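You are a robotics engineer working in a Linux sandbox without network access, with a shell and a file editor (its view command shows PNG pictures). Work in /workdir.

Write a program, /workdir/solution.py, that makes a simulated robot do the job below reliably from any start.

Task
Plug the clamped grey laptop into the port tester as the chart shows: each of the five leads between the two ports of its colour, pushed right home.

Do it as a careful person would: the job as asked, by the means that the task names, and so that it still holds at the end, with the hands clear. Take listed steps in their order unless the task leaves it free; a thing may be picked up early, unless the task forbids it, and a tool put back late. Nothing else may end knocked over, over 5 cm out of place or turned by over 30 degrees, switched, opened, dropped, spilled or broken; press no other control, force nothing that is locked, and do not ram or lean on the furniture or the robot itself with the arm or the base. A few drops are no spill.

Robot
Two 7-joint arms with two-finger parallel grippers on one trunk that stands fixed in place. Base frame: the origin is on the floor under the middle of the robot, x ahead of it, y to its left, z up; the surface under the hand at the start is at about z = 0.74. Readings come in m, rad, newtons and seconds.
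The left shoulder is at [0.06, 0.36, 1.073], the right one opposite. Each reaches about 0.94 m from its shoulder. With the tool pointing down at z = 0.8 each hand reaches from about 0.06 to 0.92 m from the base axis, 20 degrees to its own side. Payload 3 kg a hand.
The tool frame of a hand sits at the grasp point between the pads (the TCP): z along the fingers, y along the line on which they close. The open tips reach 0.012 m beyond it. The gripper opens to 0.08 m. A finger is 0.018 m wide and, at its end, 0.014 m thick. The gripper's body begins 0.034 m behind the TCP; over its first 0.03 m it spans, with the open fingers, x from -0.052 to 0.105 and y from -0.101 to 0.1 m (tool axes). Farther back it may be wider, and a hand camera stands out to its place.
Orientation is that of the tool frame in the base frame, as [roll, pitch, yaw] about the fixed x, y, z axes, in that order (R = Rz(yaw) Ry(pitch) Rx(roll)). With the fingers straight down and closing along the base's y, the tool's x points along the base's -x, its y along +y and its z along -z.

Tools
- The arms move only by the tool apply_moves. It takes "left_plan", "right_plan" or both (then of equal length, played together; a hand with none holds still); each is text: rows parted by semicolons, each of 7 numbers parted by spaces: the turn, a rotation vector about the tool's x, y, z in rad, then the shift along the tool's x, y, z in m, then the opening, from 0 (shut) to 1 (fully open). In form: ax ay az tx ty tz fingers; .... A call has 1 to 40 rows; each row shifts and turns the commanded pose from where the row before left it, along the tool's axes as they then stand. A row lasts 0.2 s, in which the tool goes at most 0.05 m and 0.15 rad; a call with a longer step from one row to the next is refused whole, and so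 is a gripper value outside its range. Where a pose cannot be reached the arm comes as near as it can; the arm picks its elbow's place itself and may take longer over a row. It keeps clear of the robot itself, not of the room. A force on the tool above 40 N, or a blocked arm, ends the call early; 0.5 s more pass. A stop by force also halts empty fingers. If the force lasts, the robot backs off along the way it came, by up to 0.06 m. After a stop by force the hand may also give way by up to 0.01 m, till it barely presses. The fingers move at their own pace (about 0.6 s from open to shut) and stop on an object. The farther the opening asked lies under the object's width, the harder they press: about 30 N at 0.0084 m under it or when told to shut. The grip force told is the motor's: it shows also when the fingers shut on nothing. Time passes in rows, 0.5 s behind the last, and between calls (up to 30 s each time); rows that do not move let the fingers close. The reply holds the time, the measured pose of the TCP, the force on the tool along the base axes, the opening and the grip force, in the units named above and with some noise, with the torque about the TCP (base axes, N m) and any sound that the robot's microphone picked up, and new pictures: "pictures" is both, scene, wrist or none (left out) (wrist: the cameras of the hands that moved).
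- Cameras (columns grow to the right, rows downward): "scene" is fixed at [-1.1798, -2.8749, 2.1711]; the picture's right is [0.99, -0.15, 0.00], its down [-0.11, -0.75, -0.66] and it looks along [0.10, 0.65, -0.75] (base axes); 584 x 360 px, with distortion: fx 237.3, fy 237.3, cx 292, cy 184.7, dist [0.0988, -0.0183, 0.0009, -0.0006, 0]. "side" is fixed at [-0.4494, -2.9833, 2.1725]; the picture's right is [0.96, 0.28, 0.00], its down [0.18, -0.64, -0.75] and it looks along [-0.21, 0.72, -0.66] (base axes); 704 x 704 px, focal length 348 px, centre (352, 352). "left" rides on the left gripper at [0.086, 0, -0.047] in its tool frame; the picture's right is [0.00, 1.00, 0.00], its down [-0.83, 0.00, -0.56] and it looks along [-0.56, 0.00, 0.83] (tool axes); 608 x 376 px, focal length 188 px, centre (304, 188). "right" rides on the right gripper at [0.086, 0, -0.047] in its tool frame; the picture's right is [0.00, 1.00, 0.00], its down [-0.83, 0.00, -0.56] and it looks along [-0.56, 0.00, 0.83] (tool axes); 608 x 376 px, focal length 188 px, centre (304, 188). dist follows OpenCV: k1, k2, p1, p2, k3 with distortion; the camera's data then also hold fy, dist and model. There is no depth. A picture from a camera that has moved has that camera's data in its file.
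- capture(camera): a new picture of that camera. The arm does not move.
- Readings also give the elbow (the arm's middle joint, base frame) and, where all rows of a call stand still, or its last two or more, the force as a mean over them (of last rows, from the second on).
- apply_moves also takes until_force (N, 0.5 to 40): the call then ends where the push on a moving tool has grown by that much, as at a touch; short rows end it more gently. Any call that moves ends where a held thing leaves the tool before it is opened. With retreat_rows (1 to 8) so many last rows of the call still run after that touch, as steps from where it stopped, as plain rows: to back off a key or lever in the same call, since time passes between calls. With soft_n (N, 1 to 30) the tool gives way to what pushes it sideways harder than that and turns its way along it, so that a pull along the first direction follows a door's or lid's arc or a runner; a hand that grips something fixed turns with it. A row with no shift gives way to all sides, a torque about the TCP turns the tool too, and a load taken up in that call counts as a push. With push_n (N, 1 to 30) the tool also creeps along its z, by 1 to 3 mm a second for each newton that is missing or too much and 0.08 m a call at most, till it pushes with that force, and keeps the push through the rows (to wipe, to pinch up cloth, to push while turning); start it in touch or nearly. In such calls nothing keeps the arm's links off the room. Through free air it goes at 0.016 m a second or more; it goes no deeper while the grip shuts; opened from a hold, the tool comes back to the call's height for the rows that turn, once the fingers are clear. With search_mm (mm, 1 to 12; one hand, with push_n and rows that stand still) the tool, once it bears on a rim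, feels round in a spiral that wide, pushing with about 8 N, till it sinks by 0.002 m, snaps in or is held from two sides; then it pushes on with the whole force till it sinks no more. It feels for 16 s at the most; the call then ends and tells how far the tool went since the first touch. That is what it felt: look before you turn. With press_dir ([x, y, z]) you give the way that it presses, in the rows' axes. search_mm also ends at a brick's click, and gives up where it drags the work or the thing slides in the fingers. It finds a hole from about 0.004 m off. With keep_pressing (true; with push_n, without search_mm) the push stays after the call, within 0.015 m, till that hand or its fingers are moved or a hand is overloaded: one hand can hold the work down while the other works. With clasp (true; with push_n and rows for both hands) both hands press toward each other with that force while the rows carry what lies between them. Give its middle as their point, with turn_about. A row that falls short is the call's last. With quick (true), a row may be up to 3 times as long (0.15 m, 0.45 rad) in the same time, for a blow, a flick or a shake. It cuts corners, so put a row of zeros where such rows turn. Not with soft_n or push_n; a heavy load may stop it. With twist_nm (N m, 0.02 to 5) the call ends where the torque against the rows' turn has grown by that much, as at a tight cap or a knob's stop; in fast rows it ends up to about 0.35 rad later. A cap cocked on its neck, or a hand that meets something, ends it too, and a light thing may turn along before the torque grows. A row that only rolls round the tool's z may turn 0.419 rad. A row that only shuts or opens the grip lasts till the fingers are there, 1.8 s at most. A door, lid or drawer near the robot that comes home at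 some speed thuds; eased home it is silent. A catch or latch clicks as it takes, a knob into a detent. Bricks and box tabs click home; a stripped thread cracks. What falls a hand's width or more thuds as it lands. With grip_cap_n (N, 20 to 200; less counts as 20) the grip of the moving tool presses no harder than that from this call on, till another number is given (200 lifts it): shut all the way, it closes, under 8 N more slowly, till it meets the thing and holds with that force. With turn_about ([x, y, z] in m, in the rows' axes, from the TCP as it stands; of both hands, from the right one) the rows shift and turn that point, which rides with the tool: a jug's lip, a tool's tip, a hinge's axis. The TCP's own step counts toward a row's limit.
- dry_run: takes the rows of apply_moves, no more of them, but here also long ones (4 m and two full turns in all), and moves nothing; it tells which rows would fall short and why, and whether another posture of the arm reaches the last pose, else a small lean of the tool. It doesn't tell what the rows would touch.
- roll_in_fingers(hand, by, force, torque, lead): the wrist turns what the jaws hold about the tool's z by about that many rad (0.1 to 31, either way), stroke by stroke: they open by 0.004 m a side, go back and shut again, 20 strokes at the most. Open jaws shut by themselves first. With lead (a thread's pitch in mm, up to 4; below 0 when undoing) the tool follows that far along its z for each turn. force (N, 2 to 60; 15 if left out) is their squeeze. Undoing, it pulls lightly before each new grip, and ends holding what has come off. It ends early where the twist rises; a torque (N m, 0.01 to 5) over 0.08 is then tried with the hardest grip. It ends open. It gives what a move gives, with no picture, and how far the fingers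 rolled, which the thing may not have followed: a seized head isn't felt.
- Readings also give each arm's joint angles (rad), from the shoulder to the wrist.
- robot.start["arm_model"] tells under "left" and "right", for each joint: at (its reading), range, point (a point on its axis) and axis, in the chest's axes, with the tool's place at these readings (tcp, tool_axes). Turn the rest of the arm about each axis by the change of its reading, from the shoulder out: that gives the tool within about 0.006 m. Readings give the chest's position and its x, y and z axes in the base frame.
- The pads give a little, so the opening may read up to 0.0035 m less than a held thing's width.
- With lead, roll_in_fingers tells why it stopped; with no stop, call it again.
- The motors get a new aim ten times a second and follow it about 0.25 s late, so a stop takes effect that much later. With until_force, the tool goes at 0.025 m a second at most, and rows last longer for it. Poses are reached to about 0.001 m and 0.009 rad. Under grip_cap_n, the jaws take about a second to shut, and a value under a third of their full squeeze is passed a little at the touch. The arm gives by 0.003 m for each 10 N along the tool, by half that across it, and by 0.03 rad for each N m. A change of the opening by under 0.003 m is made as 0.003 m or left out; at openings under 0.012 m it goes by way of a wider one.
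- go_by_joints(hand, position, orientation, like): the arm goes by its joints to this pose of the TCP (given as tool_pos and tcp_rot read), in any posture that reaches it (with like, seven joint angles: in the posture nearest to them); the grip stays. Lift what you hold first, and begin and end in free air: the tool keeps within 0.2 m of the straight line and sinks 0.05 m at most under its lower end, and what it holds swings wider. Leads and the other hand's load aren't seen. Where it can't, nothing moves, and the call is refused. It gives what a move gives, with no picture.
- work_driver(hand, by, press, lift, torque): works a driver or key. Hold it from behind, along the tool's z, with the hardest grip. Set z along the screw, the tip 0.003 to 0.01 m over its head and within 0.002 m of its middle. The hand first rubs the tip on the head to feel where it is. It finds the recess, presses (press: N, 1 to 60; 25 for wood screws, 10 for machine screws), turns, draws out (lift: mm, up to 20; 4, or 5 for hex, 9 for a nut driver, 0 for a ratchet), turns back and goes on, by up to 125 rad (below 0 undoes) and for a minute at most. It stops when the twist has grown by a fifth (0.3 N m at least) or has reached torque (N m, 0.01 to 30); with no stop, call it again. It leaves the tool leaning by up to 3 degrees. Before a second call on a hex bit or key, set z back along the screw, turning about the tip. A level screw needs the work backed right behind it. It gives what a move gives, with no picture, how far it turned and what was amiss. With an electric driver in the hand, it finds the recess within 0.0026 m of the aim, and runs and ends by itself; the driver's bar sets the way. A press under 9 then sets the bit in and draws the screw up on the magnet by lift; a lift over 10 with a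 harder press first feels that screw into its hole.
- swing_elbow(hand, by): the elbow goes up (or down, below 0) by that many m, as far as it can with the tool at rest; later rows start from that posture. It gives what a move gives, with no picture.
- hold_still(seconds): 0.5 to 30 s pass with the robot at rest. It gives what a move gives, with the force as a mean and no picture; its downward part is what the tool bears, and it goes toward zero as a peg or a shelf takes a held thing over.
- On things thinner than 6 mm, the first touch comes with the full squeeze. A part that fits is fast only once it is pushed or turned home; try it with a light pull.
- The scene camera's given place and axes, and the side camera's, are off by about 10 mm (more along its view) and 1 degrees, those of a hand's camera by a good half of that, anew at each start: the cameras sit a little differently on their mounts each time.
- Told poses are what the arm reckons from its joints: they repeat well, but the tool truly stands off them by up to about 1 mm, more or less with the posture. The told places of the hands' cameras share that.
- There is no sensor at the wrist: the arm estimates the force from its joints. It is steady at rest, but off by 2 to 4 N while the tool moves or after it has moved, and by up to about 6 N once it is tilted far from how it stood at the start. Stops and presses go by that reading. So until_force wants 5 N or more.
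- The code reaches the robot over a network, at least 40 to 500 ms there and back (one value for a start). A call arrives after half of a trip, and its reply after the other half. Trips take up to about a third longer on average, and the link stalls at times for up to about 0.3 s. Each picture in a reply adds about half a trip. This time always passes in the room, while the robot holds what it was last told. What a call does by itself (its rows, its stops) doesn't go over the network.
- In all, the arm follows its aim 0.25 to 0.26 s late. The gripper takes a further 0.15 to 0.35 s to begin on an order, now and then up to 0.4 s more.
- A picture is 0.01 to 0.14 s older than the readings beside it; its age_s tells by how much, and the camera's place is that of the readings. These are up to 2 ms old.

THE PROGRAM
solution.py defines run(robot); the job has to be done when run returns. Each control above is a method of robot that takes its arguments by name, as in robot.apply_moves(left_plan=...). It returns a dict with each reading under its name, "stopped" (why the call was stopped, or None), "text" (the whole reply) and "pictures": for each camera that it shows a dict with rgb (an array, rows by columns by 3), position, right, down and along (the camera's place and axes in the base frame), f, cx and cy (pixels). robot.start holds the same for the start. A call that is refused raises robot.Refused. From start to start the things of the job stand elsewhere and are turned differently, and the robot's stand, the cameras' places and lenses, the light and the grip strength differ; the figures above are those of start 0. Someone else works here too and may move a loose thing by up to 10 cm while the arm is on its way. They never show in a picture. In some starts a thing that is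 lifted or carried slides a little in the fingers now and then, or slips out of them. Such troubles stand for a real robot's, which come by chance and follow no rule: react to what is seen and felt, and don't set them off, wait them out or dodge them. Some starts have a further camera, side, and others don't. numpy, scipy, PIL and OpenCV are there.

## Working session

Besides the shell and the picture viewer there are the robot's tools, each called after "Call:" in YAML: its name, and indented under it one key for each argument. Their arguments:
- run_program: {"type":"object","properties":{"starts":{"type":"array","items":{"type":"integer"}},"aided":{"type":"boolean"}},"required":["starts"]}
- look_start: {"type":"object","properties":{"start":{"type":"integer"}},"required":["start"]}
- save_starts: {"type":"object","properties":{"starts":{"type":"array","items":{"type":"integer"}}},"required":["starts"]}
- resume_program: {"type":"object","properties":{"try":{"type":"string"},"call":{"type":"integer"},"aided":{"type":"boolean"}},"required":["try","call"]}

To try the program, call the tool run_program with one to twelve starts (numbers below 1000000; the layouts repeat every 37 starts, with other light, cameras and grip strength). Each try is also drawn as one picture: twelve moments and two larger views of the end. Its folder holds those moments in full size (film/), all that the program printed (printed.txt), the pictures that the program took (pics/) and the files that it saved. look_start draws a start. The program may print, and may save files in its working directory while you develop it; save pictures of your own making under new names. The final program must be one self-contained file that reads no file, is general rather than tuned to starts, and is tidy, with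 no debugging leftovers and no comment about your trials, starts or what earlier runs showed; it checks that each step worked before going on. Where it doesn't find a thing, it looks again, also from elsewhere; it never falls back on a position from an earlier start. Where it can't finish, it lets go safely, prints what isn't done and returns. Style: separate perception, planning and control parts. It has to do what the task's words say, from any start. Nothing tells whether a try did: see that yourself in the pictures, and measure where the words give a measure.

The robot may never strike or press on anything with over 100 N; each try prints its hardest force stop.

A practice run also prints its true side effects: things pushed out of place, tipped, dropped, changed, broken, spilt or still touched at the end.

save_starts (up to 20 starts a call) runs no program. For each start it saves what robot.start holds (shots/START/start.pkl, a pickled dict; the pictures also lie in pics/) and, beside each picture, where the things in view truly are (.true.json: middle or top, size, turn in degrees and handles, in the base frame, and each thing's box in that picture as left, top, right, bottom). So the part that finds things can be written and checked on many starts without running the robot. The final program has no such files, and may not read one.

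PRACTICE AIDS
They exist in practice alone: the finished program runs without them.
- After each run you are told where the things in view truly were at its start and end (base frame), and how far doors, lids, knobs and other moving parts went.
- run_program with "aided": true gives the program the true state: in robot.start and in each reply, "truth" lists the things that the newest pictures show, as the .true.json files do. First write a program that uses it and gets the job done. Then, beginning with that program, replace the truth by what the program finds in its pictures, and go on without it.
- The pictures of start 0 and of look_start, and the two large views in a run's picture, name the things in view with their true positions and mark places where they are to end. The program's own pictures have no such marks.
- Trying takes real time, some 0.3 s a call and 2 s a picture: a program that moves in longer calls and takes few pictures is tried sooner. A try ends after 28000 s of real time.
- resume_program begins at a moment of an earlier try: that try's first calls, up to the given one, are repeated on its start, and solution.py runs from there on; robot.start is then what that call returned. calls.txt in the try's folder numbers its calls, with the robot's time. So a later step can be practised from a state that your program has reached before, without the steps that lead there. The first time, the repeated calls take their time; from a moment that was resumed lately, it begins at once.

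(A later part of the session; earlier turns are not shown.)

```bash
cd /workdir; ls; ls dev dev/src; wc -l dev/src/*; cat dev/build.sh; cat dev/src/10_head.py dev/src/20_view.py
```

```text
dev
pics
runs
shots
solution.py
start0
view
dev:
R
aim.py
ba0.py
base.py
brief.py
build.sh
cal0.pkl
colstat.py
crops.py
debug.py
exp_collect.py
exp_elbow.py
exp_posture.py
exp_roll.py
exp_search.py
exp_shed.py
exp_turn.py
geom.py
hand_data.py
lib.py
mont.py
shapes.pkl
sheet.py
solution_019.py
src
src_v1
src_v2
t_cal.py
t_find.py
t_first.py
t_hand0.py
t_hand1.py
t_hand2.py
t_hand3.py
t_hand4.py
t_hand5.py
t_hang.py
t_order.py
t_plan.py
t_roll.py
t_span.py
tri.py
truthplot.py
unused_hand.py

dev/src:
10_head.py
20_view.py
30_table.py
40_plan.py
60_arm.py
65_port.py
70_job.py
  126 dev/src/10_head.py
  243 dev/src/20_view.py
  209 dev/src/30_table.py
  318 dev/src/40_plan.py
  132 dev/src/60_arm.py
  159 dev/src/65_port.py
  278 dev/src/70_job.py
 1465 total
#!/bin/bash
# usage: build.sh [extra files...]
cd /workdir; cat dev/src/*.py "$@" > solution.py; python3 -c "import ast;ast.parse(open('solution.py').read())"
"""Plug the laptop into the port tester: five leads, each between the two ports of its colour.

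The two rows of ports are found with the hand cameras, which are calibrated on them. Then, plug by
plug, the table is surveyed, a grasp is planned, and the plug is picked up and pushed home until it
snaps. Plugs that can't be taken as they lie are first moved to a better place.
"""
import itertools
from collections import Counter
from dataclasses import dataclass, field, replace

import cv2
import numpy as np
from scipy.optimize import least_squares, linear_sum_assignment, minimize
from scipy.spatial.transform import Rotation

# ----------------------------------------------------------------------------------------------
# Dimensions of the things and of the hand (m)
# ----------------------------------------------------------------------------------------------


@dataclass(frozen=True)
class Kind:
    """One sort of plug. Lengths run along its axis from the middle of the whole plug."""
    width: float
    height: float
    rear: float
    front: float
    tip: float
    hole: tuple
    round_nose: bool

    @property
    def on_side(self):
        return replace(self, width=self.height, height=self.width, hole=self.hole[::-1])

    @property
    def grip_place(self):
        """Where along it to hold the plug, so that the fingers stay off the face when it is home."""
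        return min(-0.0005, self.front - FINGER_WIDTH / 2 - 0.0045)


KINDS = {
    'yellow': Kind(0.012, 0.011, -0.013, 0.014, 0.023, (0.0065, 0.0065), True),
    'blue': Kind(0.015, 0.014, -0.0135, 0.0115, 0.023, (0.0125, 0.009), False),
    'red': Kind(0.021, 0.011, -0.013, 0.014, 0.0225, (0.015, 0.0055), False),
    'white': Kind(0.017, 0.010, -0.0125, 0.0145, 0.0225, (0.013, 0.0055), False),
    'green': Kind(0.010, 0.010, -0.015, 0.010, 0.0235, (0.0045, 0.0045), True),
}
COLOURS = tuple(KINDS)
SLEEVE_LENGTH = 0.010
CORD_RADIUS = 0.0021
CORD_LENGTH = 0.44

NOMINAL_TABLE_Z = 0.74
PORT_HEIGHT = 0.051
PORT_PITCH = 0.042
PLATE_SIZE = (0.031, 0.020)
DEVICE_HALF_WIDTH = 0.108
DEVICE_DEPTH = 0.12
DEVICE_TOP = 0.028
TABLE_DEPTH = 0.32
TABLE_MARGIN = 0.30
CORD_STEP = 0.005
PLUG_QUALITY = 0.66
CERTAIN_QUALITY = 0.88

SIDES = ('left', 'right')
OTHER = {'left': 'right', 'right': 'left'}
SHOULDERS = {'left': np.array([0.06, 0.36, 1.073]), 'right': np.array([0.06, -0.36, 1.073])}
FULL_OPENING = 0.08
FINGER_TIP = 0.012
FINGER_WIDTH = 0.018
FINGER_THICKNESS = 0.0145
GRIP_GIVE = 0.0008
UP = np.array([0.0, 0.0, 1.0])
FINGERS_DOWN = np.diag([-1.0, 1.0, -1.0])


def heading_vector(yaw):
    return np.array([np.cos(yaw), np.sin(yaw), 0.0])


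def wrap(angle):
    return (angle + np.pi) % (2 * np.pi) - np.pi


def frame(yaw, pitch=0.0, roll=0.0):
    """Axes of a thing that points along yaw, nose up by pitch."""
    return Rotation.from_euler('ZYX', [yaw, -pitch, roll]).as_matrix()


def box_corners(low, high):
    return np.array(list(itertools.product(*zip(low, high))))


@dataclass(frozen=True)
class Pose:
    """A hand with its fingers down and its camera looking along yaw.

    The tips are swung ahead by tilt, and then to the left by roll.
    """
    position: np.ndarray
    yaw: float = 0.0
    tilt: float = 0.0
    roll: float = 0.0

    @staticmethod
    def from_axes(position, axes):
        yaw, roll, dip = Rotation.from_matrix(axes @ FINGERS_DOWN).as_euler('ZXY')
        return Pose(position, yaw, -dip, roll)

    @property
    def angles(self):
        return np.array([self.yaw, self.tilt, self.roll])

    @property
    def axes(self):
        return frame(self.yaw, 0.0, self.roll) @ frame(0.0, self.tilt) @ FINGERS_DOWN

    def shifted(self, offset):
        return replace(self, position=self.position + offset)

    def at_height(self, z):
        return self.shifted(UP * (z - self.position[2]))


# ----------------------------------------------------------------------------------------------
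# Perception
# ----------------------------------------------------------------------------------------------

TABLE_TINT = np.float32([0.513, 0.427, 0.333])
CONTRAST = {'yellow': np.float32([1, 1, -1]), 'blue': np.float32([-1, 0, 2]), 'red': np.float32([2, -1, 0]),
            'white': np.float32([1, 1, 1]), 'green': np.float32([-1, 2, 0])}


class Camera:
    """What is learnt about a hand camera: its offset on the mount, and how it renders the table."""

    def __init__(self):
        self.mount = np.zeros(6)
        self.table_rgb = np.array([100.0, 82.0, 60.0], np.float32)


class View:
    """One picture and the geometry that goes with it."""

    def __init__(self, picture, camera, fingers=()):
        self.rgb = np.asarray(picture['rgb'])
        self.camera = camera
        self.fingers = list(fingers)
        self.told_origin = np.asarray(picture['position'], float)
        self.told_axes = np.stack([picture[name] for name in ('right', 'down', 'along')], 1)
        self.focal = picture['f']
        self.centre = np.array([picture['cx'], picture['cy']]) - 0.5
        self.cover_maps = None

    def pose(self, mount=None):
        mount = self.camera.mount if mount is None else mount
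        return (self.told_origin + self.told_axes @ mount[:3],
                self.told_axes @ Rotation.from_rotvec(mount[3:]).as_matrix())

    def project(self, points, mount=None):
        origin, axes = self.pose(mount)
        local = (points - origin) @ axes
        return local[..., :2] / np.maximum(local[..., 2:], 1e-4) * self.focal + self.centre

    def shows(self, points, border=0):
        pixels = self.project(points)
        limit = np.array(self.rgb.shape[1::-1]) - 1 - border
        return np.all((pixels >= border) & (pixels <= limit), axis=-1)

    def sample(self, image, points):
        """Values of an image of this view at a two-dimensional array of points in space."""
        pixels = np.clip(self.project(points), -9, 9999).astype(np.float32)
        return cv2.remap(image, pixels[..., 0], pixels[..., 1], cv2.INTER_LINEAR)

    def pixel_size(self, points):
        """The length that one pixel spans at these points."""
        return np.linalg.norm(points - self.pose()[0], axis=-1) / self.focal

    def unobstructed(self, solids=()):
        """1 at the pixels that show neither the fingers nor one of the solids (sets of corners)."""
        mask = np.ones(self.rgb.shape[:2], np.float32)
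        for corners in [*self.fingers, *solids]:
            outline = cv2.convexHull(np.clip(self.project(corners), -9999, 9999).astype(np.int32))
            cv2.fillConvexPoly(mask, outline, 0)
        return cv2.erode(mask, np.ones((3, 3)))

    def balanced(self):
        """The picture scaled so that white plastic in full light reads 1 in each channel."""
        image = cv2.GaussianBlur(self.rgb.astype(np.float32), (0, 0), 0.6) / self.camera.table_rgb
        level = image.mean(-1)
        like_table = (np.ptp(image, axis=-1) < 0.1 * level) & (level > 0.5) & (level < 1.5)
        exposure = np.median(level[like_table]) if like_table.mean() > 0.03 else 1.0
        return image * TABLE_TINT / exposure

    def cover(self, colour):
        """For each pixel, how much of it is covered by that colour (0 to 1)."""
        if self.cover_maps is None:
            self.cover_maps = colour_cover(self.balanced())
        return self.cover_maps[colour]


def ramp(value, low, high):
    return np.clip((value - low) / (high - low), 0, 1).astype(np.float32)


def colour_cover(image):
    red, green, blue = np.moveaxis(image, -1, 0)

    def excess(more, less):
        return (more - less) / (more + less + 0.05)

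    return {
        'yellow': ramp(excess(green, blue), 0.15, 0.5) * ramp(excess(red, green), -0.08, 0.0),
        'blue': ramp(excess(blue, red), -0.05, 0.38) * ramp(excess(blue, green), 0.0, 0.1)
        * ramp(blue - red, 0.02, 0.08),
        'red': ramp(excess(red, green), 0.12, 0.42),
        'white': ramp(image.min(-1), 0.40, 0.78),
        'green': ramp(excess(green, red), -0.04, 0.28) * ramp(excess(green, blue), 0.10, 0.17),
    }


def level_grid(xs, ys, z):
    x, y = np.meshgrid(xs, ys, indexing='ij')
    return np.stack([x, y, np.full_like(x, z)], -1)


def measure_table_colour(view):
    """Median colour of the bare table ahead of the robot."""
    points = level_grid(np.arange(0.44, 0.56, 0.005), np.arange(-0.2, 0.3, 0.005), NOMINAL_TABLE_Z)
    return np.median(view.sample(view.rgb, points)[view.shows(points)], axis=0).astype(np.float32)


@dataclass
class Device:
    """A box with a row of five ports in its face. The colours run from right to left."""
    centre: np.ndarray
    yaw: float
    colours: tuple
    seated: set = field(default_factory=set)

    @property
    def axes(self):
        return frame(self.yaw)

    def offset(self, colour):
        return PORT_PITCH * (self.colours.index(colour) - 2)

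    def port(self, colour):
        return self.centre + self.axes[:, 1] * self.offset(colour)

    def face_points(self, middle, half_width, half_height, step):
        across, up = np.meshgrid(np.arange(-half_width, half_width + step / 2, step),
                                 np.arange(-half_height, half_height + step / 2, step))
        return middle + across[..., None] * self.axes[:, 1] + up[..., None] * UP

    def boxes(self):
        """The body and each seated plug as (low corner, high corner) in the device's own axes."""
        boxes = [((0, -DEVICE_HALF_WIDTH, -PORT_HEIGHT), (DEVICE_DEPTH, DEVICE_HALF_WIDTH, DEVICE_TOP))]
        for colour in self.seated:
            kind, middle = KINDS[colour], self.offset(colour)
            boxes.append(((kind.rear - kind.front - SLEEVE_LENGTH, middle - kind.width / 2, -kind.height / 2),
                          (0, middle + kind.width / 2, kind.height / 2)))
        return boxes

    def solids(self):
        return [self.centre + box_corners(*box) @ self.axes.T for box in self.boxes()]


def find_port_rows(view):
    """Rough places of the rows of five differently coloured plates in a distant view."""
    step = 0.003
    pitch, wing = round(PORT_PITCH / step), round(0.011 / step)
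    points = level_grid(np.arange(0.48, 0.88, step), np.arange(-0.55, 0.6, step),
                        NOMINAL_TABLE_Z + PORT_HEIGHT)
    slots = []
    for colour in COLOURS:
        cover = view.sample(view.cover(colour), points)

        def beside(cells):
            return np.roll(cover, cells, 1), np.roll(cover, -cells, 1)

        plate = np.minimum(*beside(wing - 1)) - np.maximum(*beside(pitch))
        slots.append([np.roll(plate, (2 - slot) * pitch, 1) for slot in range(5)])
    slots = np.array(slots)
    score = cv2.GaussianBlur((slots.max(0).mean(0) + slots.max(1).mean(0)) / 2, (0, 0), 1.0)
    rows = []
    for _ in range(2):
        i, j = np.unravel_index(score.argmax(), score.shape)
        if score[i, j] < 0.25:
            break
        order = linear_sum_assignment(-slots[:, :, i, j].T)[1]
        rows.append(Device(points[i, j].copy(), 0.0, tuple(COLOURS[k] for k in order)))
        score[:, max(0, j - 5 * pitch):j + 5 * pitch] = 0
    return sorted(rows, key=lambda row: -row.centre[1])


def plate_template(colour, half_width, half_height, step):
    across, up = np.meshgrid(np.arange(-half_width, half_width + step / 2, step),
                             np.arange(-half_height, half_height + step / 2, step))
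    kind = KINDS[colour]
    radial = np.hypot if kind.round_nose else np.maximum
    hole = radial(abs(across) / kind.hole[0], abs(up) / kind.hole[1]) < 0.5
    plate = (abs(across) < PLATE_SIZE[0] / 2) & (abs(up) < PLATE_SIZE[1] / 2)
    return cv2.GaussianBlur((plate & ~hole).astype(np.float32), (0, 0), 0.0007 / step)


def best_shift(view, device, colours, leeway, fine):
    """How far these ports together are seen off their places on the face, and how well they match."""
    step, half = (0.0002, (0.013, 0.008)) if fine else (0.0005, (0.020, 0.013))
    total = 0
    for colour in colours:
        image = view.rgb.astype(np.float32) @ CONTRAST[colour] if fine else view.cover(colour)
        points = device.face_points(device.port(colour), half[0] + leeway, half[1] + leeway, step)
        total = total + cv2.matchTemplate(view.sample(image, points), plate_template(colour, *half, step),
                                          cv2.TM_CCOEFF_NORMED)
    _, quality, _, (column, row) = cv2.minMaxLoc(total / len(colours))
    return (column * step - leeway) * device.axes[:, 1] + (row * step - leeway) * UP, quality


def sight_ports(view, device, leeway):
    """The pixels at which the middles of the ports are seen, as pairs (colour, pixel)."""
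    colours = [colour for colour in device.colours if view.shows(device.port(colour), 12)]
    fine = leeway < 0.005
    groups = [[colour] for colour in colours] if fine else [colours] * (len(colours) > 2)
    sightings = []
    for group in groups:
        shift, quality = best_shift(view, device, group, leeway, fine)
        if quality > (0.8 if fine else 0.4):
            sightings += [(colour, view.project(device.port(colour) + shift)) for colour in group]
    return sightings


def shows_plug_in(view, device, colour):
    """Whether a view from above shows a plug's body before this port."""
    top = device.port(colour) + UP * KINDS[colour].height / 2
    points = top + level_grid(np.arange(-0.022, -0.011, 0.002), (-0.002, 0.0, 0.002), 0.0) @ device.axes.T
    note('port', colour, float(view.sample(view.cover(colour), points).mean()))
    return view.sample(view.cover(colour), points).mean() > 0.4


def calibrate(camera, device, views, leeways):
    """Fit the camera's mount and the device's place to the ports in the views.

    Returns the number of sightings that agree with the result.
    """
    agreeing = 0
    for leeway in leeways:
        sightings = [(view, *sighting) for view in views for sighting in sight_ports(view, device, leeway)]
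        if len(sightings) < 3:
            return 0

        def misfit(values):
            trial = Device(values[6:9], values[9], device.colours)
            errors = [view.project(trial.port(colour), values[:6]) - pixel
                      for view, colour, pixel in sightings]
            priors = [values[:3] / 0.006, values[3:6] / 0.012,
                      [(values[8] - NOMINAL_TABLE_Z - PORT_HEIGHT) / 0.002, values[9] / 0.1]]
            return np.concatenate(errors + [0.3 * np.concatenate(priors)])

        fit = least_squares(misfit, np.r_[camera.mount, device.centre, device.yaw],
                            loss='soft_l1', f_scale=0.5, x_scale=0.01)
        camera.mount, device.centre, device.yaw = fit.x[:6], fit.x[6:9], fit.x[9]
        errors = np.linalg.norm(fit.fun[:2 * len(sightings)].reshape(-1, 2), axis=1)
        agreeing = int((errors < 0.8).sum())
    return agreeing
```

```bash
cd /workdir; cat dev/src/30_table.py
```

```text
@dataclass(eq=False)
class Plug:
    """A plug as it is seen, with the points of its cord from the sleeve on.

    It is taken to lie on the table. For each metre that it lies higher, it is truly farther by sight.
    """
    colour: str
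    shape: Kind
    position: np.ndarray
    heading: float
    quality: float
    cord: np.ndarray = None
    sight: np.ndarray = None
    hidden: bool = False


def plug_silhouette(colour, kind, slant, along, across, blur):
    """How a plug covers the level plane through its axis, for rays that rise along slant."""
    half, sleeve_end = kind.width / 2, kind.rear - SLEEVE_LENGTH
    nose = ([(kind.front, kind.hole[0] / 2), (kind.tip, kind.hole[0] / 2)], kind.hole[1] / 2,
            0.4 if colour == 'white' else 0.0)
    parts = [([(sleeve_end - 0.02, CORD_RADIUS), (sleeve_end, CORD_RADIUS)], 0.001, 1.0),
             ([(sleeve_end, 0.0025), (kind.rear, 0.0035)], 0.0015, 1.0),
             ([(kind.rear, 0.6 * half), (kind.rear + 0.005, half), (kind.front, half)], 0.42 * kind.height, 1.0)]
    parts.insert(len(parts) if slant[0] > 0 else 0, nose)
    zoom = 3
    step = (along[1] - along[0]) / zoom
    canvas = np.zeros((len(along) * zoom, len(across) * zoom), np.float32)
    for outline, half_height, value in parts:
        corners = np.array([np.array([x, side * y]) + level * slant for x, y in outline
                            for side in (-1, 1) for level in (-half_height, half_height)])
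        cells = (corners - (along[0], across[0])) / step + (zoom - 1) / 2
        cv2.fillConvexPoly(canvas, cv2.convexHull(np.int32(np.round(cells[:, ::-1]))), value)
    canvas = cv2.resize(canvas, (len(across), len(along)), interpolation=cv2.INTER_AREA)
    return cv2.GaussianBlur(canvas, (0, 0), blur / (step * zoom))


class Survey:
    """What a set of views shows of the leads."""

    STEP = 0.001

    def __init__(self, views, devices):
        self.views = views
        solids = [solid for device in devices for solid in device.solids()]
        self.clear = [view.unobstructed(solids) for view in views]
        self.evidence = {colour: [self.colour_evidence(view, clear, colour)
                                  for view, clear in zip(views, self.clear)] for colour in COLOURS}
        self.face = np.mean([device.centre[0] for device in devices])
        self.level = np.mean([device.centre[2] for device in devices]) - PORT_HEIGHT
        sides = [device.centre[1] for device in devices]
        self.corner = np.array([self.face - TABLE_DEPTH, min(sides) - TABLE_MARGIN])
        self.grid = level_grid(np.arange(self.corner[0], self.face + 0.06, self.STEP),
                               np.arange(self.corner[1], max(sides) + TABLE_MARGIN, self.STEP),
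                               self.level + 0.004)
        weights = [self.weight(index, self.grid) for index in range(len(views))]
        self.seen = sum(weights) > 0
        self.maps = {colour: sum(weight * view.sample(view.cover(colour), self.grid)
                                 for view, weight in zip(views, weights)) / (sum(weights) + 1e-9)
                     for colour in COLOURS}

    @staticmethod
    def colour_evidence(view, clear, colour):
        """The cover by a colour, with a middling value where something else may hide it."""
        others = np.max([view.cover(other) for other in COLOURS if other != colour], axis=0)
        return clear * np.maximum(view.cover(colour), 0.3 * others)

    def weight(self, index, points):
        """How well one of the views shows each of a two-dimensional array of points."""
        view = self.views[index]
        return np.float32(view.sample(self.clear[index], points) * (0.001 / view.pixel_size(points)) ** 6)

    def cells(self, points):
        """Row and column of the maps under each point."""
        cells = np.round((points[..., :2] - self.corner) / self.STEP).astype(int)
        return tuple(np.moveaxis(np.clip(cells, 0, np.array(self.seen.shape) - 1), -1, 0))

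    def match_plug(self, guess, turns, leeway):
        """The plug that fits the views best, within leeway of a guess and turned by one of the turns."""
        colour, kind, position, step = guess.colour, guess.shape, guess.position, self.STEP
        reach = round(leeway / step)
        along = np.arange(kind.rear - SLEEVE_LENGTH - 0.008, kind.tip + 0.008, step)
        half = round((kind.width / 2 + 0.009) / step)
        across = np.arange(-half, half + 1) * step
        patch = level_grid(along[0] + np.arange(-reach, len(along) + reach) * step,
                           np.arange(-half - reach, half + reach + 1) * step, 0.0)
        around = position + level_grid(*[np.linspace(-0.018, 0.018, 7)] * 2, 0.0)
        weights = np.array([self.weight(index, around) for index in range(len(self.views))])
        weights = weights.mean((1, 2)) * (weights > 0).mean((1, 2)) ** 8
        best = replace(guess, quality=-np.inf)
        if not weights.any():
            return best
        weights = np.where(weights > 0.1 * weights.max(), weights, 0)
        weights /= weights.sum()
        rays = np.array([view.pose()[0] - position for view in self.views])
        rays /= rays[:, 2:]
        for heading in guess.heading + np.radians(turns):
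            axes, misfit = frame(heading), 0
            for view, image, weight, ray in zip(self.views, self.evidence[colour], weights, rays @ axes):
                if weight:
                    template = plug_silhouette(colour, kind, ray[:2], along, across,
                                               0.8 * view.pixel_size(position))
                    errors = cv2.matchTemplate(view.sample(image, position + patch @ axes.T),
                                               template, cv2.TM_SQDIFF)
                    misfit = misfit + weight * errors / np.sum(template ** 2)
            row, column = np.unravel_index(misfit.argmin(), misfit.shape)
            if 1 - misfit[row, column] > best.quality:
                shift = axes @ (np.array([row - reach, column - reach, 0]) * step)
                best = replace(guess, position=position + shift, heading=wrap(heading), sight=weights @ rays,
                               quality=1 - float(misfit[row, column]))
        return best

    def fit_plug(self, guess, turns, leeway):
        return self.match_plug(self.match_plug(guess, turns, leeway), range(-9, 10, 3), 0.003)

    def fit_plug_at(self, colour, place):
        """The best fit near a place, lying flat or else on its side."""
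        kind, fits = KINDS[colour], []
        for shape in (kind, kind.on_side) if kind.width > 1.5 * kind.height else (kind,):
            guess = Plug(colour, shape, np.r_[place[:2], self.level + shape.height / 2], 0.0, 0.0)
            fits.append(self.fit_plug(guess, range(0, 360, 15), 0.009))
            if fits[-1].quality > CERTAIN_QUALITY:
                break
        return max(fits, key=lambda plug: plug.quality)

    def find_plugs(self, colour, count, phantoms):
        """Up to so many plugs of a colour that lie on the table, each with its cord."""
        thickness = cv2.GaussianBlur(self.maps[colour], (0, 0), 0.004 / self.STEP)
        plugs = []
        for _ in range(count + 6):
            _, peak, _, (column, row) = cv2.minMaxLoc(thickness)
            if peak < 0.3 or sum(plug.quality > CERTAIN_QUALITY for plug in plugs) == count:
                break
            cv2.circle(thickness, (column, row), round(0.016 / self.STEP), 0, -1)
            found = self.fit_plug_at(colour, self.grid[row, column])
            found.quality -= 0.1 * sum(overlap(found, phantom) for phantom in phantoms if phantom.colour == colour)
            if found.quality > max([PLUG_QUALITY] + [plug.quality for plug in plugs if overlap(found, plug)]):
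                plugs = [plug for plug in plugs if not overlap(found, plug)] + [found]
        plugs = sorted(plugs, key=lambda plug: -plug.quality)[:count]
        for plug in plugs:
            sleeve = plug.position + heading_vector(plug.heading) * (plug.shape.rear - SLEEVE_LENGTH)
            plug.cord = self.trace_cord(colour, sleeve, plug.heading + np.pi)
        return plugs

    def trace_cord(self, colour, start, direction, length=0.26):
        """Follow a cord from a point for as long as it can be seen."""
        ridge = cv2.GaussianBlur(self.maps[colour], (0, 0), 1.5)
        points = [start]
        turns = np.radians(np.arange(-40, 41, 4))
        ahead = np.arange(0.003, 0.015, 0.001)
        while len(points) * CORD_STEP < length:
            rays = np.array([heading_vector(direction + turn) for turn in turns])
            scores = ridge[self.cells(points[-1] + rays[:, None] * ahead[:, None])].mean(1) - 0.15 * turns ** 2
            if scores.max() < 0.2:
                break
            direction += turns[scores.argmax()]
            points.append(points[-1] + heading_vector(direction) * CORD_STEP)
        return np.array(points)

    def find_hidden_plugs(self, colour):
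        """Guesses at plugs that can't be seen: one at each place where a cord goes out of sight."""
        ridge = cv2.GaussianBlur(self.maps[colour], (0, 0), 1.5)
        directions = np.radians(np.arange(0, 180, 10))
        lines = np.array([np.outer(np.arange(-0.01, 0.0101, 0.002), heading_vector(way)) for way in directions])
        plugs = []
        for _ in range(4):
            _, peak, _, (column, row) = cv2.minMaxLoc(ridge)
            if peak < 0.4:
                break
            seed = self.grid[row, column]
            direction = directions[ridge[self.cells(seed + lines)].mean(1).argmax()]
            forth, back = (self.trace_cord(colour, seed, direction + turn, CORD_LENGTH) for turn in (0, np.pi))
            piece = np.r_[back[::-1], forth]
            self.erase(ridge, piece, 0.025)
            for cord in (piece, piece[::-1]) if len(piece) > 9 else ():
                heading = np.arctan2(*(cord[0] - cord[3])[1::-1])
                position = cord[0] + heading_vector(heading) * (SLEEVE_LENGTH - KINDS[colour].rear)
                plugs.append(Plug(colour, KINDS[colour], position, heading, 0.0, cord, hidden=True))
        return plugs

    def erase(self, image, line, width):
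        cv2.polylines(image, [np.int32(np.c_[self.cells(np.array(line))[::-1]])], False, 0, round(width / self.STEP))

    def clutter(self, plug):
        """A map of all leads, without the given plug and the traced part of its cord."""
        kind = plug.shape
        maps = {colour: cover.copy() for colour, cover in self.maps.items()}
        rear, front, tip = plug.position + np.outer([kind.rear + 0.004, kind.front, kind.tip],
                                                    heading_vector(plug.heading))
        self.erase(maps[plug.colour], [rear, front], kind.width + 0.012)
        self.erase(maps[plug.colour], [rear, *plug.cord], 0.011)
        self.erase(maps['white'], [front, tip], kind.hole[0] + 0.008)
        return np.max(list(maps.values()), axis=0)


def overlap(plug, other):
    """Whether two sightings are of the same plug."""
    along, across, _ = abs((plug.position - other.position) @ frame(other.heading))
    return along < 0.022 and across < 0.7 * max(plug.shape.width, other.shape.width)


def triangulate(far, near):
    """Where a plug is that was seen from afar and from near by, and how far the sightings disagree."""
    parallax, apart = far.sight - near.sight, near.position - far.position
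    rise = np.clip(parallax @ apart / (parallax @ parallax + 0.05), 0.0, 0.02)
    rise = rise if rise > 0.003 else 0.0
    return near.position + rise * near.sight, np.linalg.norm(apart - rise * parallax)
```

```bash
cd /workdir; cat dev/src/40_plan.py
```

```text
# ----------------------------------------------------------------------------------------------
# Planning
# ----------------------------------------------------------------------------------------------

SAG = 0.0012
TWIST_RANGES = {'left': (-150, 108), 'right': (-108, 195)}
CROSSING_COST = 1.5
DRAG_COST = 2.0
FAIR_COST = 5.5
BURYING_COST = 7.0
BOW_MARGIN = 0.028


def outline(xs, ys, z):
    """Points along the sides of a rectangle in the tool's axes."""
    along_x, along_y = (np.linspace(low, high, int((high - low) / 0.012) + 2) for low, high in (xs, ys))
    return np.array([(x, y, z) for x in along_x for y in ys] + [(x, y, z) for x in xs for y in along_y])


HAND_POINTS = np.concatenate([
    outline((-0.022, 0.022), (-0.103, 0.103), -0.034),
    box_corners((-0.030, -0.103, -0.075), (0.030, 0.103, -0.075))[::2],
    box_corners((-0.052, -0.016, -0.085), (-0.030, 0.016, -0.040)),
    outline((0.060, 0.115), (-0.025, 0.025), -0.043)])


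def finger_corners(opening):
    """The corners of the two fingers in the tool's axes."""
    corners = np.array([(side * FINGER_WIDTH / 2, opening / 2 + out, z) for side in (-1, 1) for out, z in
                        ((0, FINGER_TIP), (FINGER_THICKNESS, FINGER_TIP), (0, -0.034), (0.028, -0.034))])
    return corners, corners * (1, -1, 1)


def hand_points(openings):
    """Points on the outside of the hand, one set for each opening."""
    shut = np.concatenate([HAND_POINTS, *finger_corners(0.0)])
    spread = np.concatenate([HAND_POINTS, *finger_corners(1.0)]) - shut
    return shut + openings[:, None, None] * spread


def clearance(points, devices):
    """For sets of points of a hand that comes down from above, the least room to a fixed thing."""
    room = np.min([points[..., 1] - min(device.centre[1] for device in devices),
                   max(device.centre[1] for device in devices) - points[..., 1]], axis=0) + TABLE_MARGIN
    for device in devices:
        x, y, z = np.moveaxis((points - device.centre) @ device.axes, -1, 0)
        room = np.minimum(room, DEVICE_DEPTH - 0.01 - x)
        for low, high in device.boxes():
            room = np.minimum(room, np.max([low[0] - x, low[1] - y, y - high[1], z - high[2]], axis=0))
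    return room.min(-1)


def reach_cost(side, positions, yaw, tilt):
    """0 where an arm takes these poses with ease, rising to infinity at the end of its range."""
    wrist = positions - 0.21 * Pose(np.zeros(3), yaw, tilt).axes[:, 2] - SHOULDERS[side]
    distance = np.hypot(wrist[..., 0], wrist[..., 1])
    stretch = np.hypot(distance - 0.088, wrist[..., 2])
    twist = yaw - np.arctan2(wrist[..., 1], wrist[..., 0])
    least, most = np.radians(TWIST_RANGES[side])
    possible = (stretch < 0.695) & (distance > 0.2) & (least < twist) & (twist < most) & (abs(yaw) < 3.0)
    return np.where(possible, np.maximum(stretch - 0.65, 0) * 20, np.inf)


@dataclass
class Grasp:
    """Where a hand comes down on a plug or its cord, and how far it is open then."""
    side: str
    pose: Pose
    opening: float
    width: float
    to_plug: np.ndarray
    backwards: bool
    cost: float


def holding_pose(grasp, position, yaw):
    """The hand's pose at this yaw that brings what it holds to a place."""
    return Pose(position - frame(yaw) @ grasp.to_plug, yaw, grasp.pose.tilt)


def squared_grasp(grasp, colour):
    """The same hand's hold on a plug that is taken anew in the air, straight and well into the pads."""
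    depth = 0.004
    ahead = depth * np.tan(grasp.pose.tilt) - KINDS[colour].grip_place
    return replace(grasp, to_plug=np.array([ahead, 0.0, -depth]), width=KINDS[colour].width)


def port_pose(grasp, device, colour, gap):
    """The hand's pose with the plug's nose this far before its port."""
    middle = device.port(colour) + device.axes @ (-gap - KINDS[colour].tip, 0.0, SAG)
    return holding_pose(grasp, middle, device.yaw)


def serving_side(device, colour):
    """The arm that is nearer to a port."""
    return min(SIDES, key=lambda side: np.linalg.norm(device.port(colour) - SHOULDERS[side]))


def anchor_of(colour, device):
    """Where the cord leaves a seated plug."""
    return device.port(colour) - device.axes[:, 0] * 0.037


def depth_in_bow(points, colour, devices):
    """How far points lie inside the V that a lead forms once both plugs are seated (below 0 outside)."""
    left, right = (anchor_of(colour, device) for device in devices)
    spread = np.arcsin(min(1.0, np.linalg.norm(left - right) / CORD_LENGTH))
    x, y, _ = np.moveaxis(points - (left + right) / 2, -1, 0)
    x = x + np.cos(spread) * CORD_LENGTH / 2
    return np.minimum(x, x * np.sin(spread) - abs(y) * np.cos(spread))


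def destinations(plugs, devices):
    """For each loose plug of one lead, the devices that it may go to, and what each choice costs.

    It is best to pair them so that the lead won't cross itself and its other plug isn't dragged along.
    """
    colour = plugs[0].colour
    free = [device for device in devices if colour not in device.seated]
    if len(free) == 1:
        return {plug: [(free[0], 0.0)] for plug in plugs}
    if len(plugs) == 1 or plugs[0].hidden:
        return {plug: [(device, abs(device.centre[1] - plug.position[1])) for device in free] for plug in plugs}
    left = np.cross(UP, sum(heading_vector(plug.heading) for plug in plugs) + (0.3, 0, 0))
    plugs = sorted(plugs, key=lambda plug: -plug.position @ left)

    def cost(rank, place):
        distance = np.linalg.norm(plugs[1 - rank].position - anchor_of(colour, free[place]))
        return CROSSING_COST * (rank != place) + 6 * max(0.0, distance - 0.3)

    return {plugs[rank]: [(free[place], cost(rank, place)) for place in range(2)] for rank in range(2)}


@dataclass
class Step:
    """Take a plug and 'insert' it, 'park' it elsewhere, or 'drag' it there by its cord."""
    action: str
    plug: Plug
    device: Device
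    grasp: Grasp
    parking: Pose
    cost: float


class Handling:
    """The ways to take one plug, and to lay it down clear of the bows of some other leads."""

    def __init__(self, plug, targets, bows, survey, devices):
        self.plug, self.targets, self.survey, self.devices = plug, targets, survey, devices
        self.clutter = survey.clutter(plug)
        self.anchors = [anchor_of(plug.colour, device) for device in devices if plug.colour in device.seated]
        self.litter = cv2.GaussianBlur(cv2.blur(self.clutter + ~survey.seen, (60, 55)), (0, 0), 5)
        self.unfit = 25 * self.litter + 99.0 * ~self.on_table(survey.grid)
        for colour in bows:
            self.unfit += 8 * ramp(depth_in_bow(survey.grid, colour, devices), -BOW_MARGIN - 0.02, -BOW_MARGIN)
        spots = survey.grid[::10, ::10].reshape(-1, 3)
        self.spots = spots[self.on_table(spots)]

    def on_table(self, points):
        """Whether a hand can come down at these points at any yaw."""
        x, y, _ = np.moveaxis(points - np.mean([device.centre for device in self.devices], axis=0), -1, 0)
        return (0.04 - TABLE_DEPTH < x) & (x < -0.145) & (abs(y) < TABLE_MARGIN + 0.03)

    def grasps_at(self, point, heading, width, slips):
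        """The best ways, for each hand, direction and tilt, to pinch a thing that lies along heading.

        The fingers may come down askew or off-centre: they turn and centre the thing as they shut,
        unless it is so wide that they catch it by its corners.
        """
        on_cord = width <= 2 * CORD_RADIUS
        most_skew = np.radians(60 if on_cord else np.interp(width, (0.015, 0.021), (45, 27)))
        slip, aside, play = (values.ravel() for values in
                             np.meshgrid(slips, np.arange(-0.030, 0.031, 0.006), (0.003, 0.0055)))
        patch = level_grid(np.linspace(-0.01, 0.01, 11), np.linspace(-0.058, 0.058, 59), 0.0).reshape(-1, 3)
        best = {}
        for skew, backwards, tilt in itertools.product(np.linspace(-most_skew, most_skew, 11),
                                                       (False, True), (0.0, 0.15, 0.3)):
            yaw = wrap(heading + skew + np.pi * backwards)
            level_axes, axes = frame(yaw), Pose(point, yaw, tilt).axes
            opening = FINGER_WIDTH * np.tan(abs(skew)) + width / np.cos(skew) + 2 * (abs(aside) + play)
            rise = self.survey.level + FINGER_TIP * np.cos(tilt) + FINGER_WIDTH / 2 * np.sin(tilt) - point[2]
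            middles = point + np.outer(slip, heading_vector(heading)) + np.outer(aside, level_axes[:, 1])
            positions = middles + level_axes @ (-rise * np.tan(tilt), 0, rise)
            room = clearance(positions[:, None] + hand_points(opening) @ axes.T, self.devices)
            swept = abs(patch[:, 1]) < opening[:, None] / 2 + FINGER_THICKNESS + 0.002
            litter = (self.clutter[self.survey.cells(middles[:, None] + patch @ level_axes.T)] * swept).sum(1) / 8
            cost = (litter * (1 + on_cord) + (skew / 0.75) ** 2 + abs(aside) * 20 + abs(slip - slips[0]) * 150
                    + tilt + np.maximum(0.012 - room, 0) * 70 + (play.max() - play) * 100)
            cost[(room < 0.003) | (opening > FULL_OPENING)] = np.inf
            for side in SIDES:
                total = cost + reach_cost(side, positions, yaw, tilt)
                i, key = total.argmin(), (side, backwards, tilt)
                if total[i] < (best[key].cost if key in best else np.inf):
                    to_plug = np.array([rise * np.tan(tilt) + (slip[i] if backwards else -slip[i]), 0, -rise])
                    best[key] = Grasp(side, Pose(positions[i], yaw, tilt), opening[i], width, to_plug,
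                                      backwards, float(total[i]))
        return list(best.values())

    def parking_pose(self, device, grasp, lag):
        """Where to lay the plug down, held lag behind its middle, and what that costs.

        A cord that is pushed, or turned far, arches up and stands its plug on end.
        """
        plug, cells, held = self.plug, self.survey.cells, self.spots
        way = held - grasp.pose.position
        base = 3 * np.linalg.norm(way, axis=1) + abs(held[:, 1] - device.centre[1])
        base += 8 * np.mean([self.litter[cells(held - way * share)] for share in (0.25, 0.5, 0.75)], axis=0)
        base += self.unfit[cells(held)] / 2 if lag else 6 * np.maximum(-way @ heading_vector(plug.heading), 0)
        for anchor in self.anchors:
            base[np.linalg.norm(held - anchor, axis=1) > CORD_LENGTH - lag - 0.06] = np.inf
        trail = np.arctan2(*(plug.position - held).T[1::-1])
        best = None, np.inf
        for turn in np.radians(np.arange(-200, 201, 20)):
            pose = holding_pose(grasp, np.zeros(3), grasp.pose.yaw + turn)
            heading = wrap(pose.yaw + np.pi * grasp.backwards)
            spots = held + heading_vector(heading) * lag
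            cost = (base + self.unfit[cells(spots)] * (0.5 if lag else 1.0) + abs(turn) + 0.4 * heading ** 2
                    + 15 * lag * abs(wrap(heading - trail))
                    + reach_cost(grasp.side, held + pose.position, pose.yaw, pose.tilt)
                    + 2 * reach_cost(serving_side(device, plug.colour), spots, heading, 0.0))
            cost[np.linalg.norm(spots - plug.position, axis=1) < 0.04] = np.inf
            if cost.min() < best[1]:
                best = pose.shifted(held[cost.argmin()]).at_height(grasp.pose.position[2]), float(cost.min())
        return best

    def steps_by_body(self):
        """The steps that begin with a grasp on the plug itself."""
        plug = self.plug
        slips = plug.shape.grip_place + np.array([0.0, -0.003, 0.002])
        for grasp in self.grasps_at(plug.position, plug.heading, plug.shape.width, slips):
            for device, choice in self.targets:
                parking, cost = self.parking_pose(device, grasp, 0.0)
                yield Step('park', plug, device, grasp, parking, choice + grasp.cost + 1.2 + 0.25 * cost)
                if not grasp.backwards:
                    pose = port_pose(grasp, device, plug.colour, -0.015)
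                    cost = float(reach_cost(grasp.side, pose.position, pose.yaw, pose.tilt))
                    yield Step('insert', plug, device, grasp, parking, choice + grasp.cost + cost)

    def steps_by_cord(self, index):
        """The steps that begin with a grasp on one point of the plug's cord."""
        plug = self.plug
        device, choice = min(self.targets, key=lambda target: target[1])
        lag = SLEEVE_LENGTH - plug.shape.rear + index * CORD_STEP
        run = plug.cord[index - 2] - plug.cord[index + 2]
        point = np.r_[plug.cord[index, :2], self.survey.level + CORD_RADIUS]
        hanging = sum(max(0.0, 0.14 - np.linalg.norm(point - anchor)) for anchor in self.anchors)
        for grasp in self.grasps_at(point, np.arctan2(run[1], run[0]), 2 * CORD_RADIUS, (0.0,)):
            parking, cost = self.parking_pose(device, grasp, lag)
            yield Step('drag', plug, device, grasp, parking,
                       choice + grasp.cost + DRAG_COST + 8 * lag + 40 * hanging + 0.25 * cost)


class Planner:
    """Chooses the next step. No lead is laid over a loose plug that can be moved away first."""

    def __init__(self, survey, leads, unseen, devices, history):
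        self.survey, self.leads, self.unseen, self.devices, self.history = survey, leads, unseen, devices, history

    def doubt(self, step):
        """What speaks against a step because its plug is hard to make out or its like has been tried before."""
        cost = max(0.0, 0.9 - step.plug.quality) * 3
        for earlier, failed in self.history:
            if (earlier.plug.colour, earlier.action) == (step.plug.colour, step.action):
                cost += 0.25
                if np.linalg.norm(earlier.grasp.pose.position - step.grasp.pose.position) < 0.025:
                    alike = abs(wrap(earlier.grasp.pose.yaw - step.grasp.pose.yaw)) < 0.3
                    cost += (1.0 if failed else 0.5) * (1 + alike)
        return cost

    def best_step(self, plugs, clearing=False):
        """The cheapest step with one of these plugs of a lead, in a list that is empty if there is none."""
        def cheapest(steps):
            steps = [replace(step, cost=step.cost + self.doubt(step)) for step in steps
                     if np.isfinite(step.cost) and not (clearing and step.action == 'insert')]
            return sorted(best + steps, key=lambda step: step.cost)[:1]

        best = []
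        if not plugs:
            return best
        bows = [colour for colour in COLOURS if colour != plugs[0].colour and (clearing or colour not in self.leads)]
        options = [Handling(plug, targets, bows, self.survey, self.devices)
                   for plug, targets in destinations(plugs, self.devices).items()]
        for handling in options:
            if not handling.plug.hidden:
                best = cheapest(handling.steps_by_body())
        for index, handling in itertools.product(range(3, 40, 3), options):
            floor = DRAG_COST + 8 * index * CORD_STEP + 0.8
            if index < len(handling.plug.cord) - 3 and not (best and best[0].cost < floor):
                best = cheapest(handling.steps_by_cord(index))
        return best

    def in_the_way_of(self, colour):
        return [plug for other, plugs in self.leads.items() if other != colour for plug in plugs
                if depth_in_bow(plug.position, colour, self.devices) > -BOW_MARGIN]

    def urgency(self, colour):
        begun = any(colour in device.seated for device in self.devices)
        farthest = max((plug.position[0] for plug in self.leads[colour]), default=np.inf)
        return -begun, -self.unseen[colour], len(self.in_the_way_of(colour)), -farthest

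    def choose(self, guessing):
        """The next step, or None. With guessing, cords are also taken whose plugs can't be seen."""
        steps, cleared = [], set()
        for colour in sorted(self.leads, key=self.urgency):
            own = self.best_step(self.leads[colour])
            if guessing and not (own and own[0].cost < FAIR_COST):
                own += self.best_step(self.survey.find_hidden_plugs(colour))
            in_the_way = self.in_the_way_of(colour)
            at_risk = len(in_the_way) + self.unseen.total() - self.unseen[colour]
            steps += [replace(step, cost=step.cost + BURYING_COST * min(at_risk, 2)) for step in own]
            for plug in in_the_way:
                steps += [] if plug in cleared else self.best_step([plug], clearing=True)
                cleared.add(plug)
            if any(step.cost < FAIR_COST for step in steps):
                break
        return min(steps, key=lambda step: step.cost, default=None)
```

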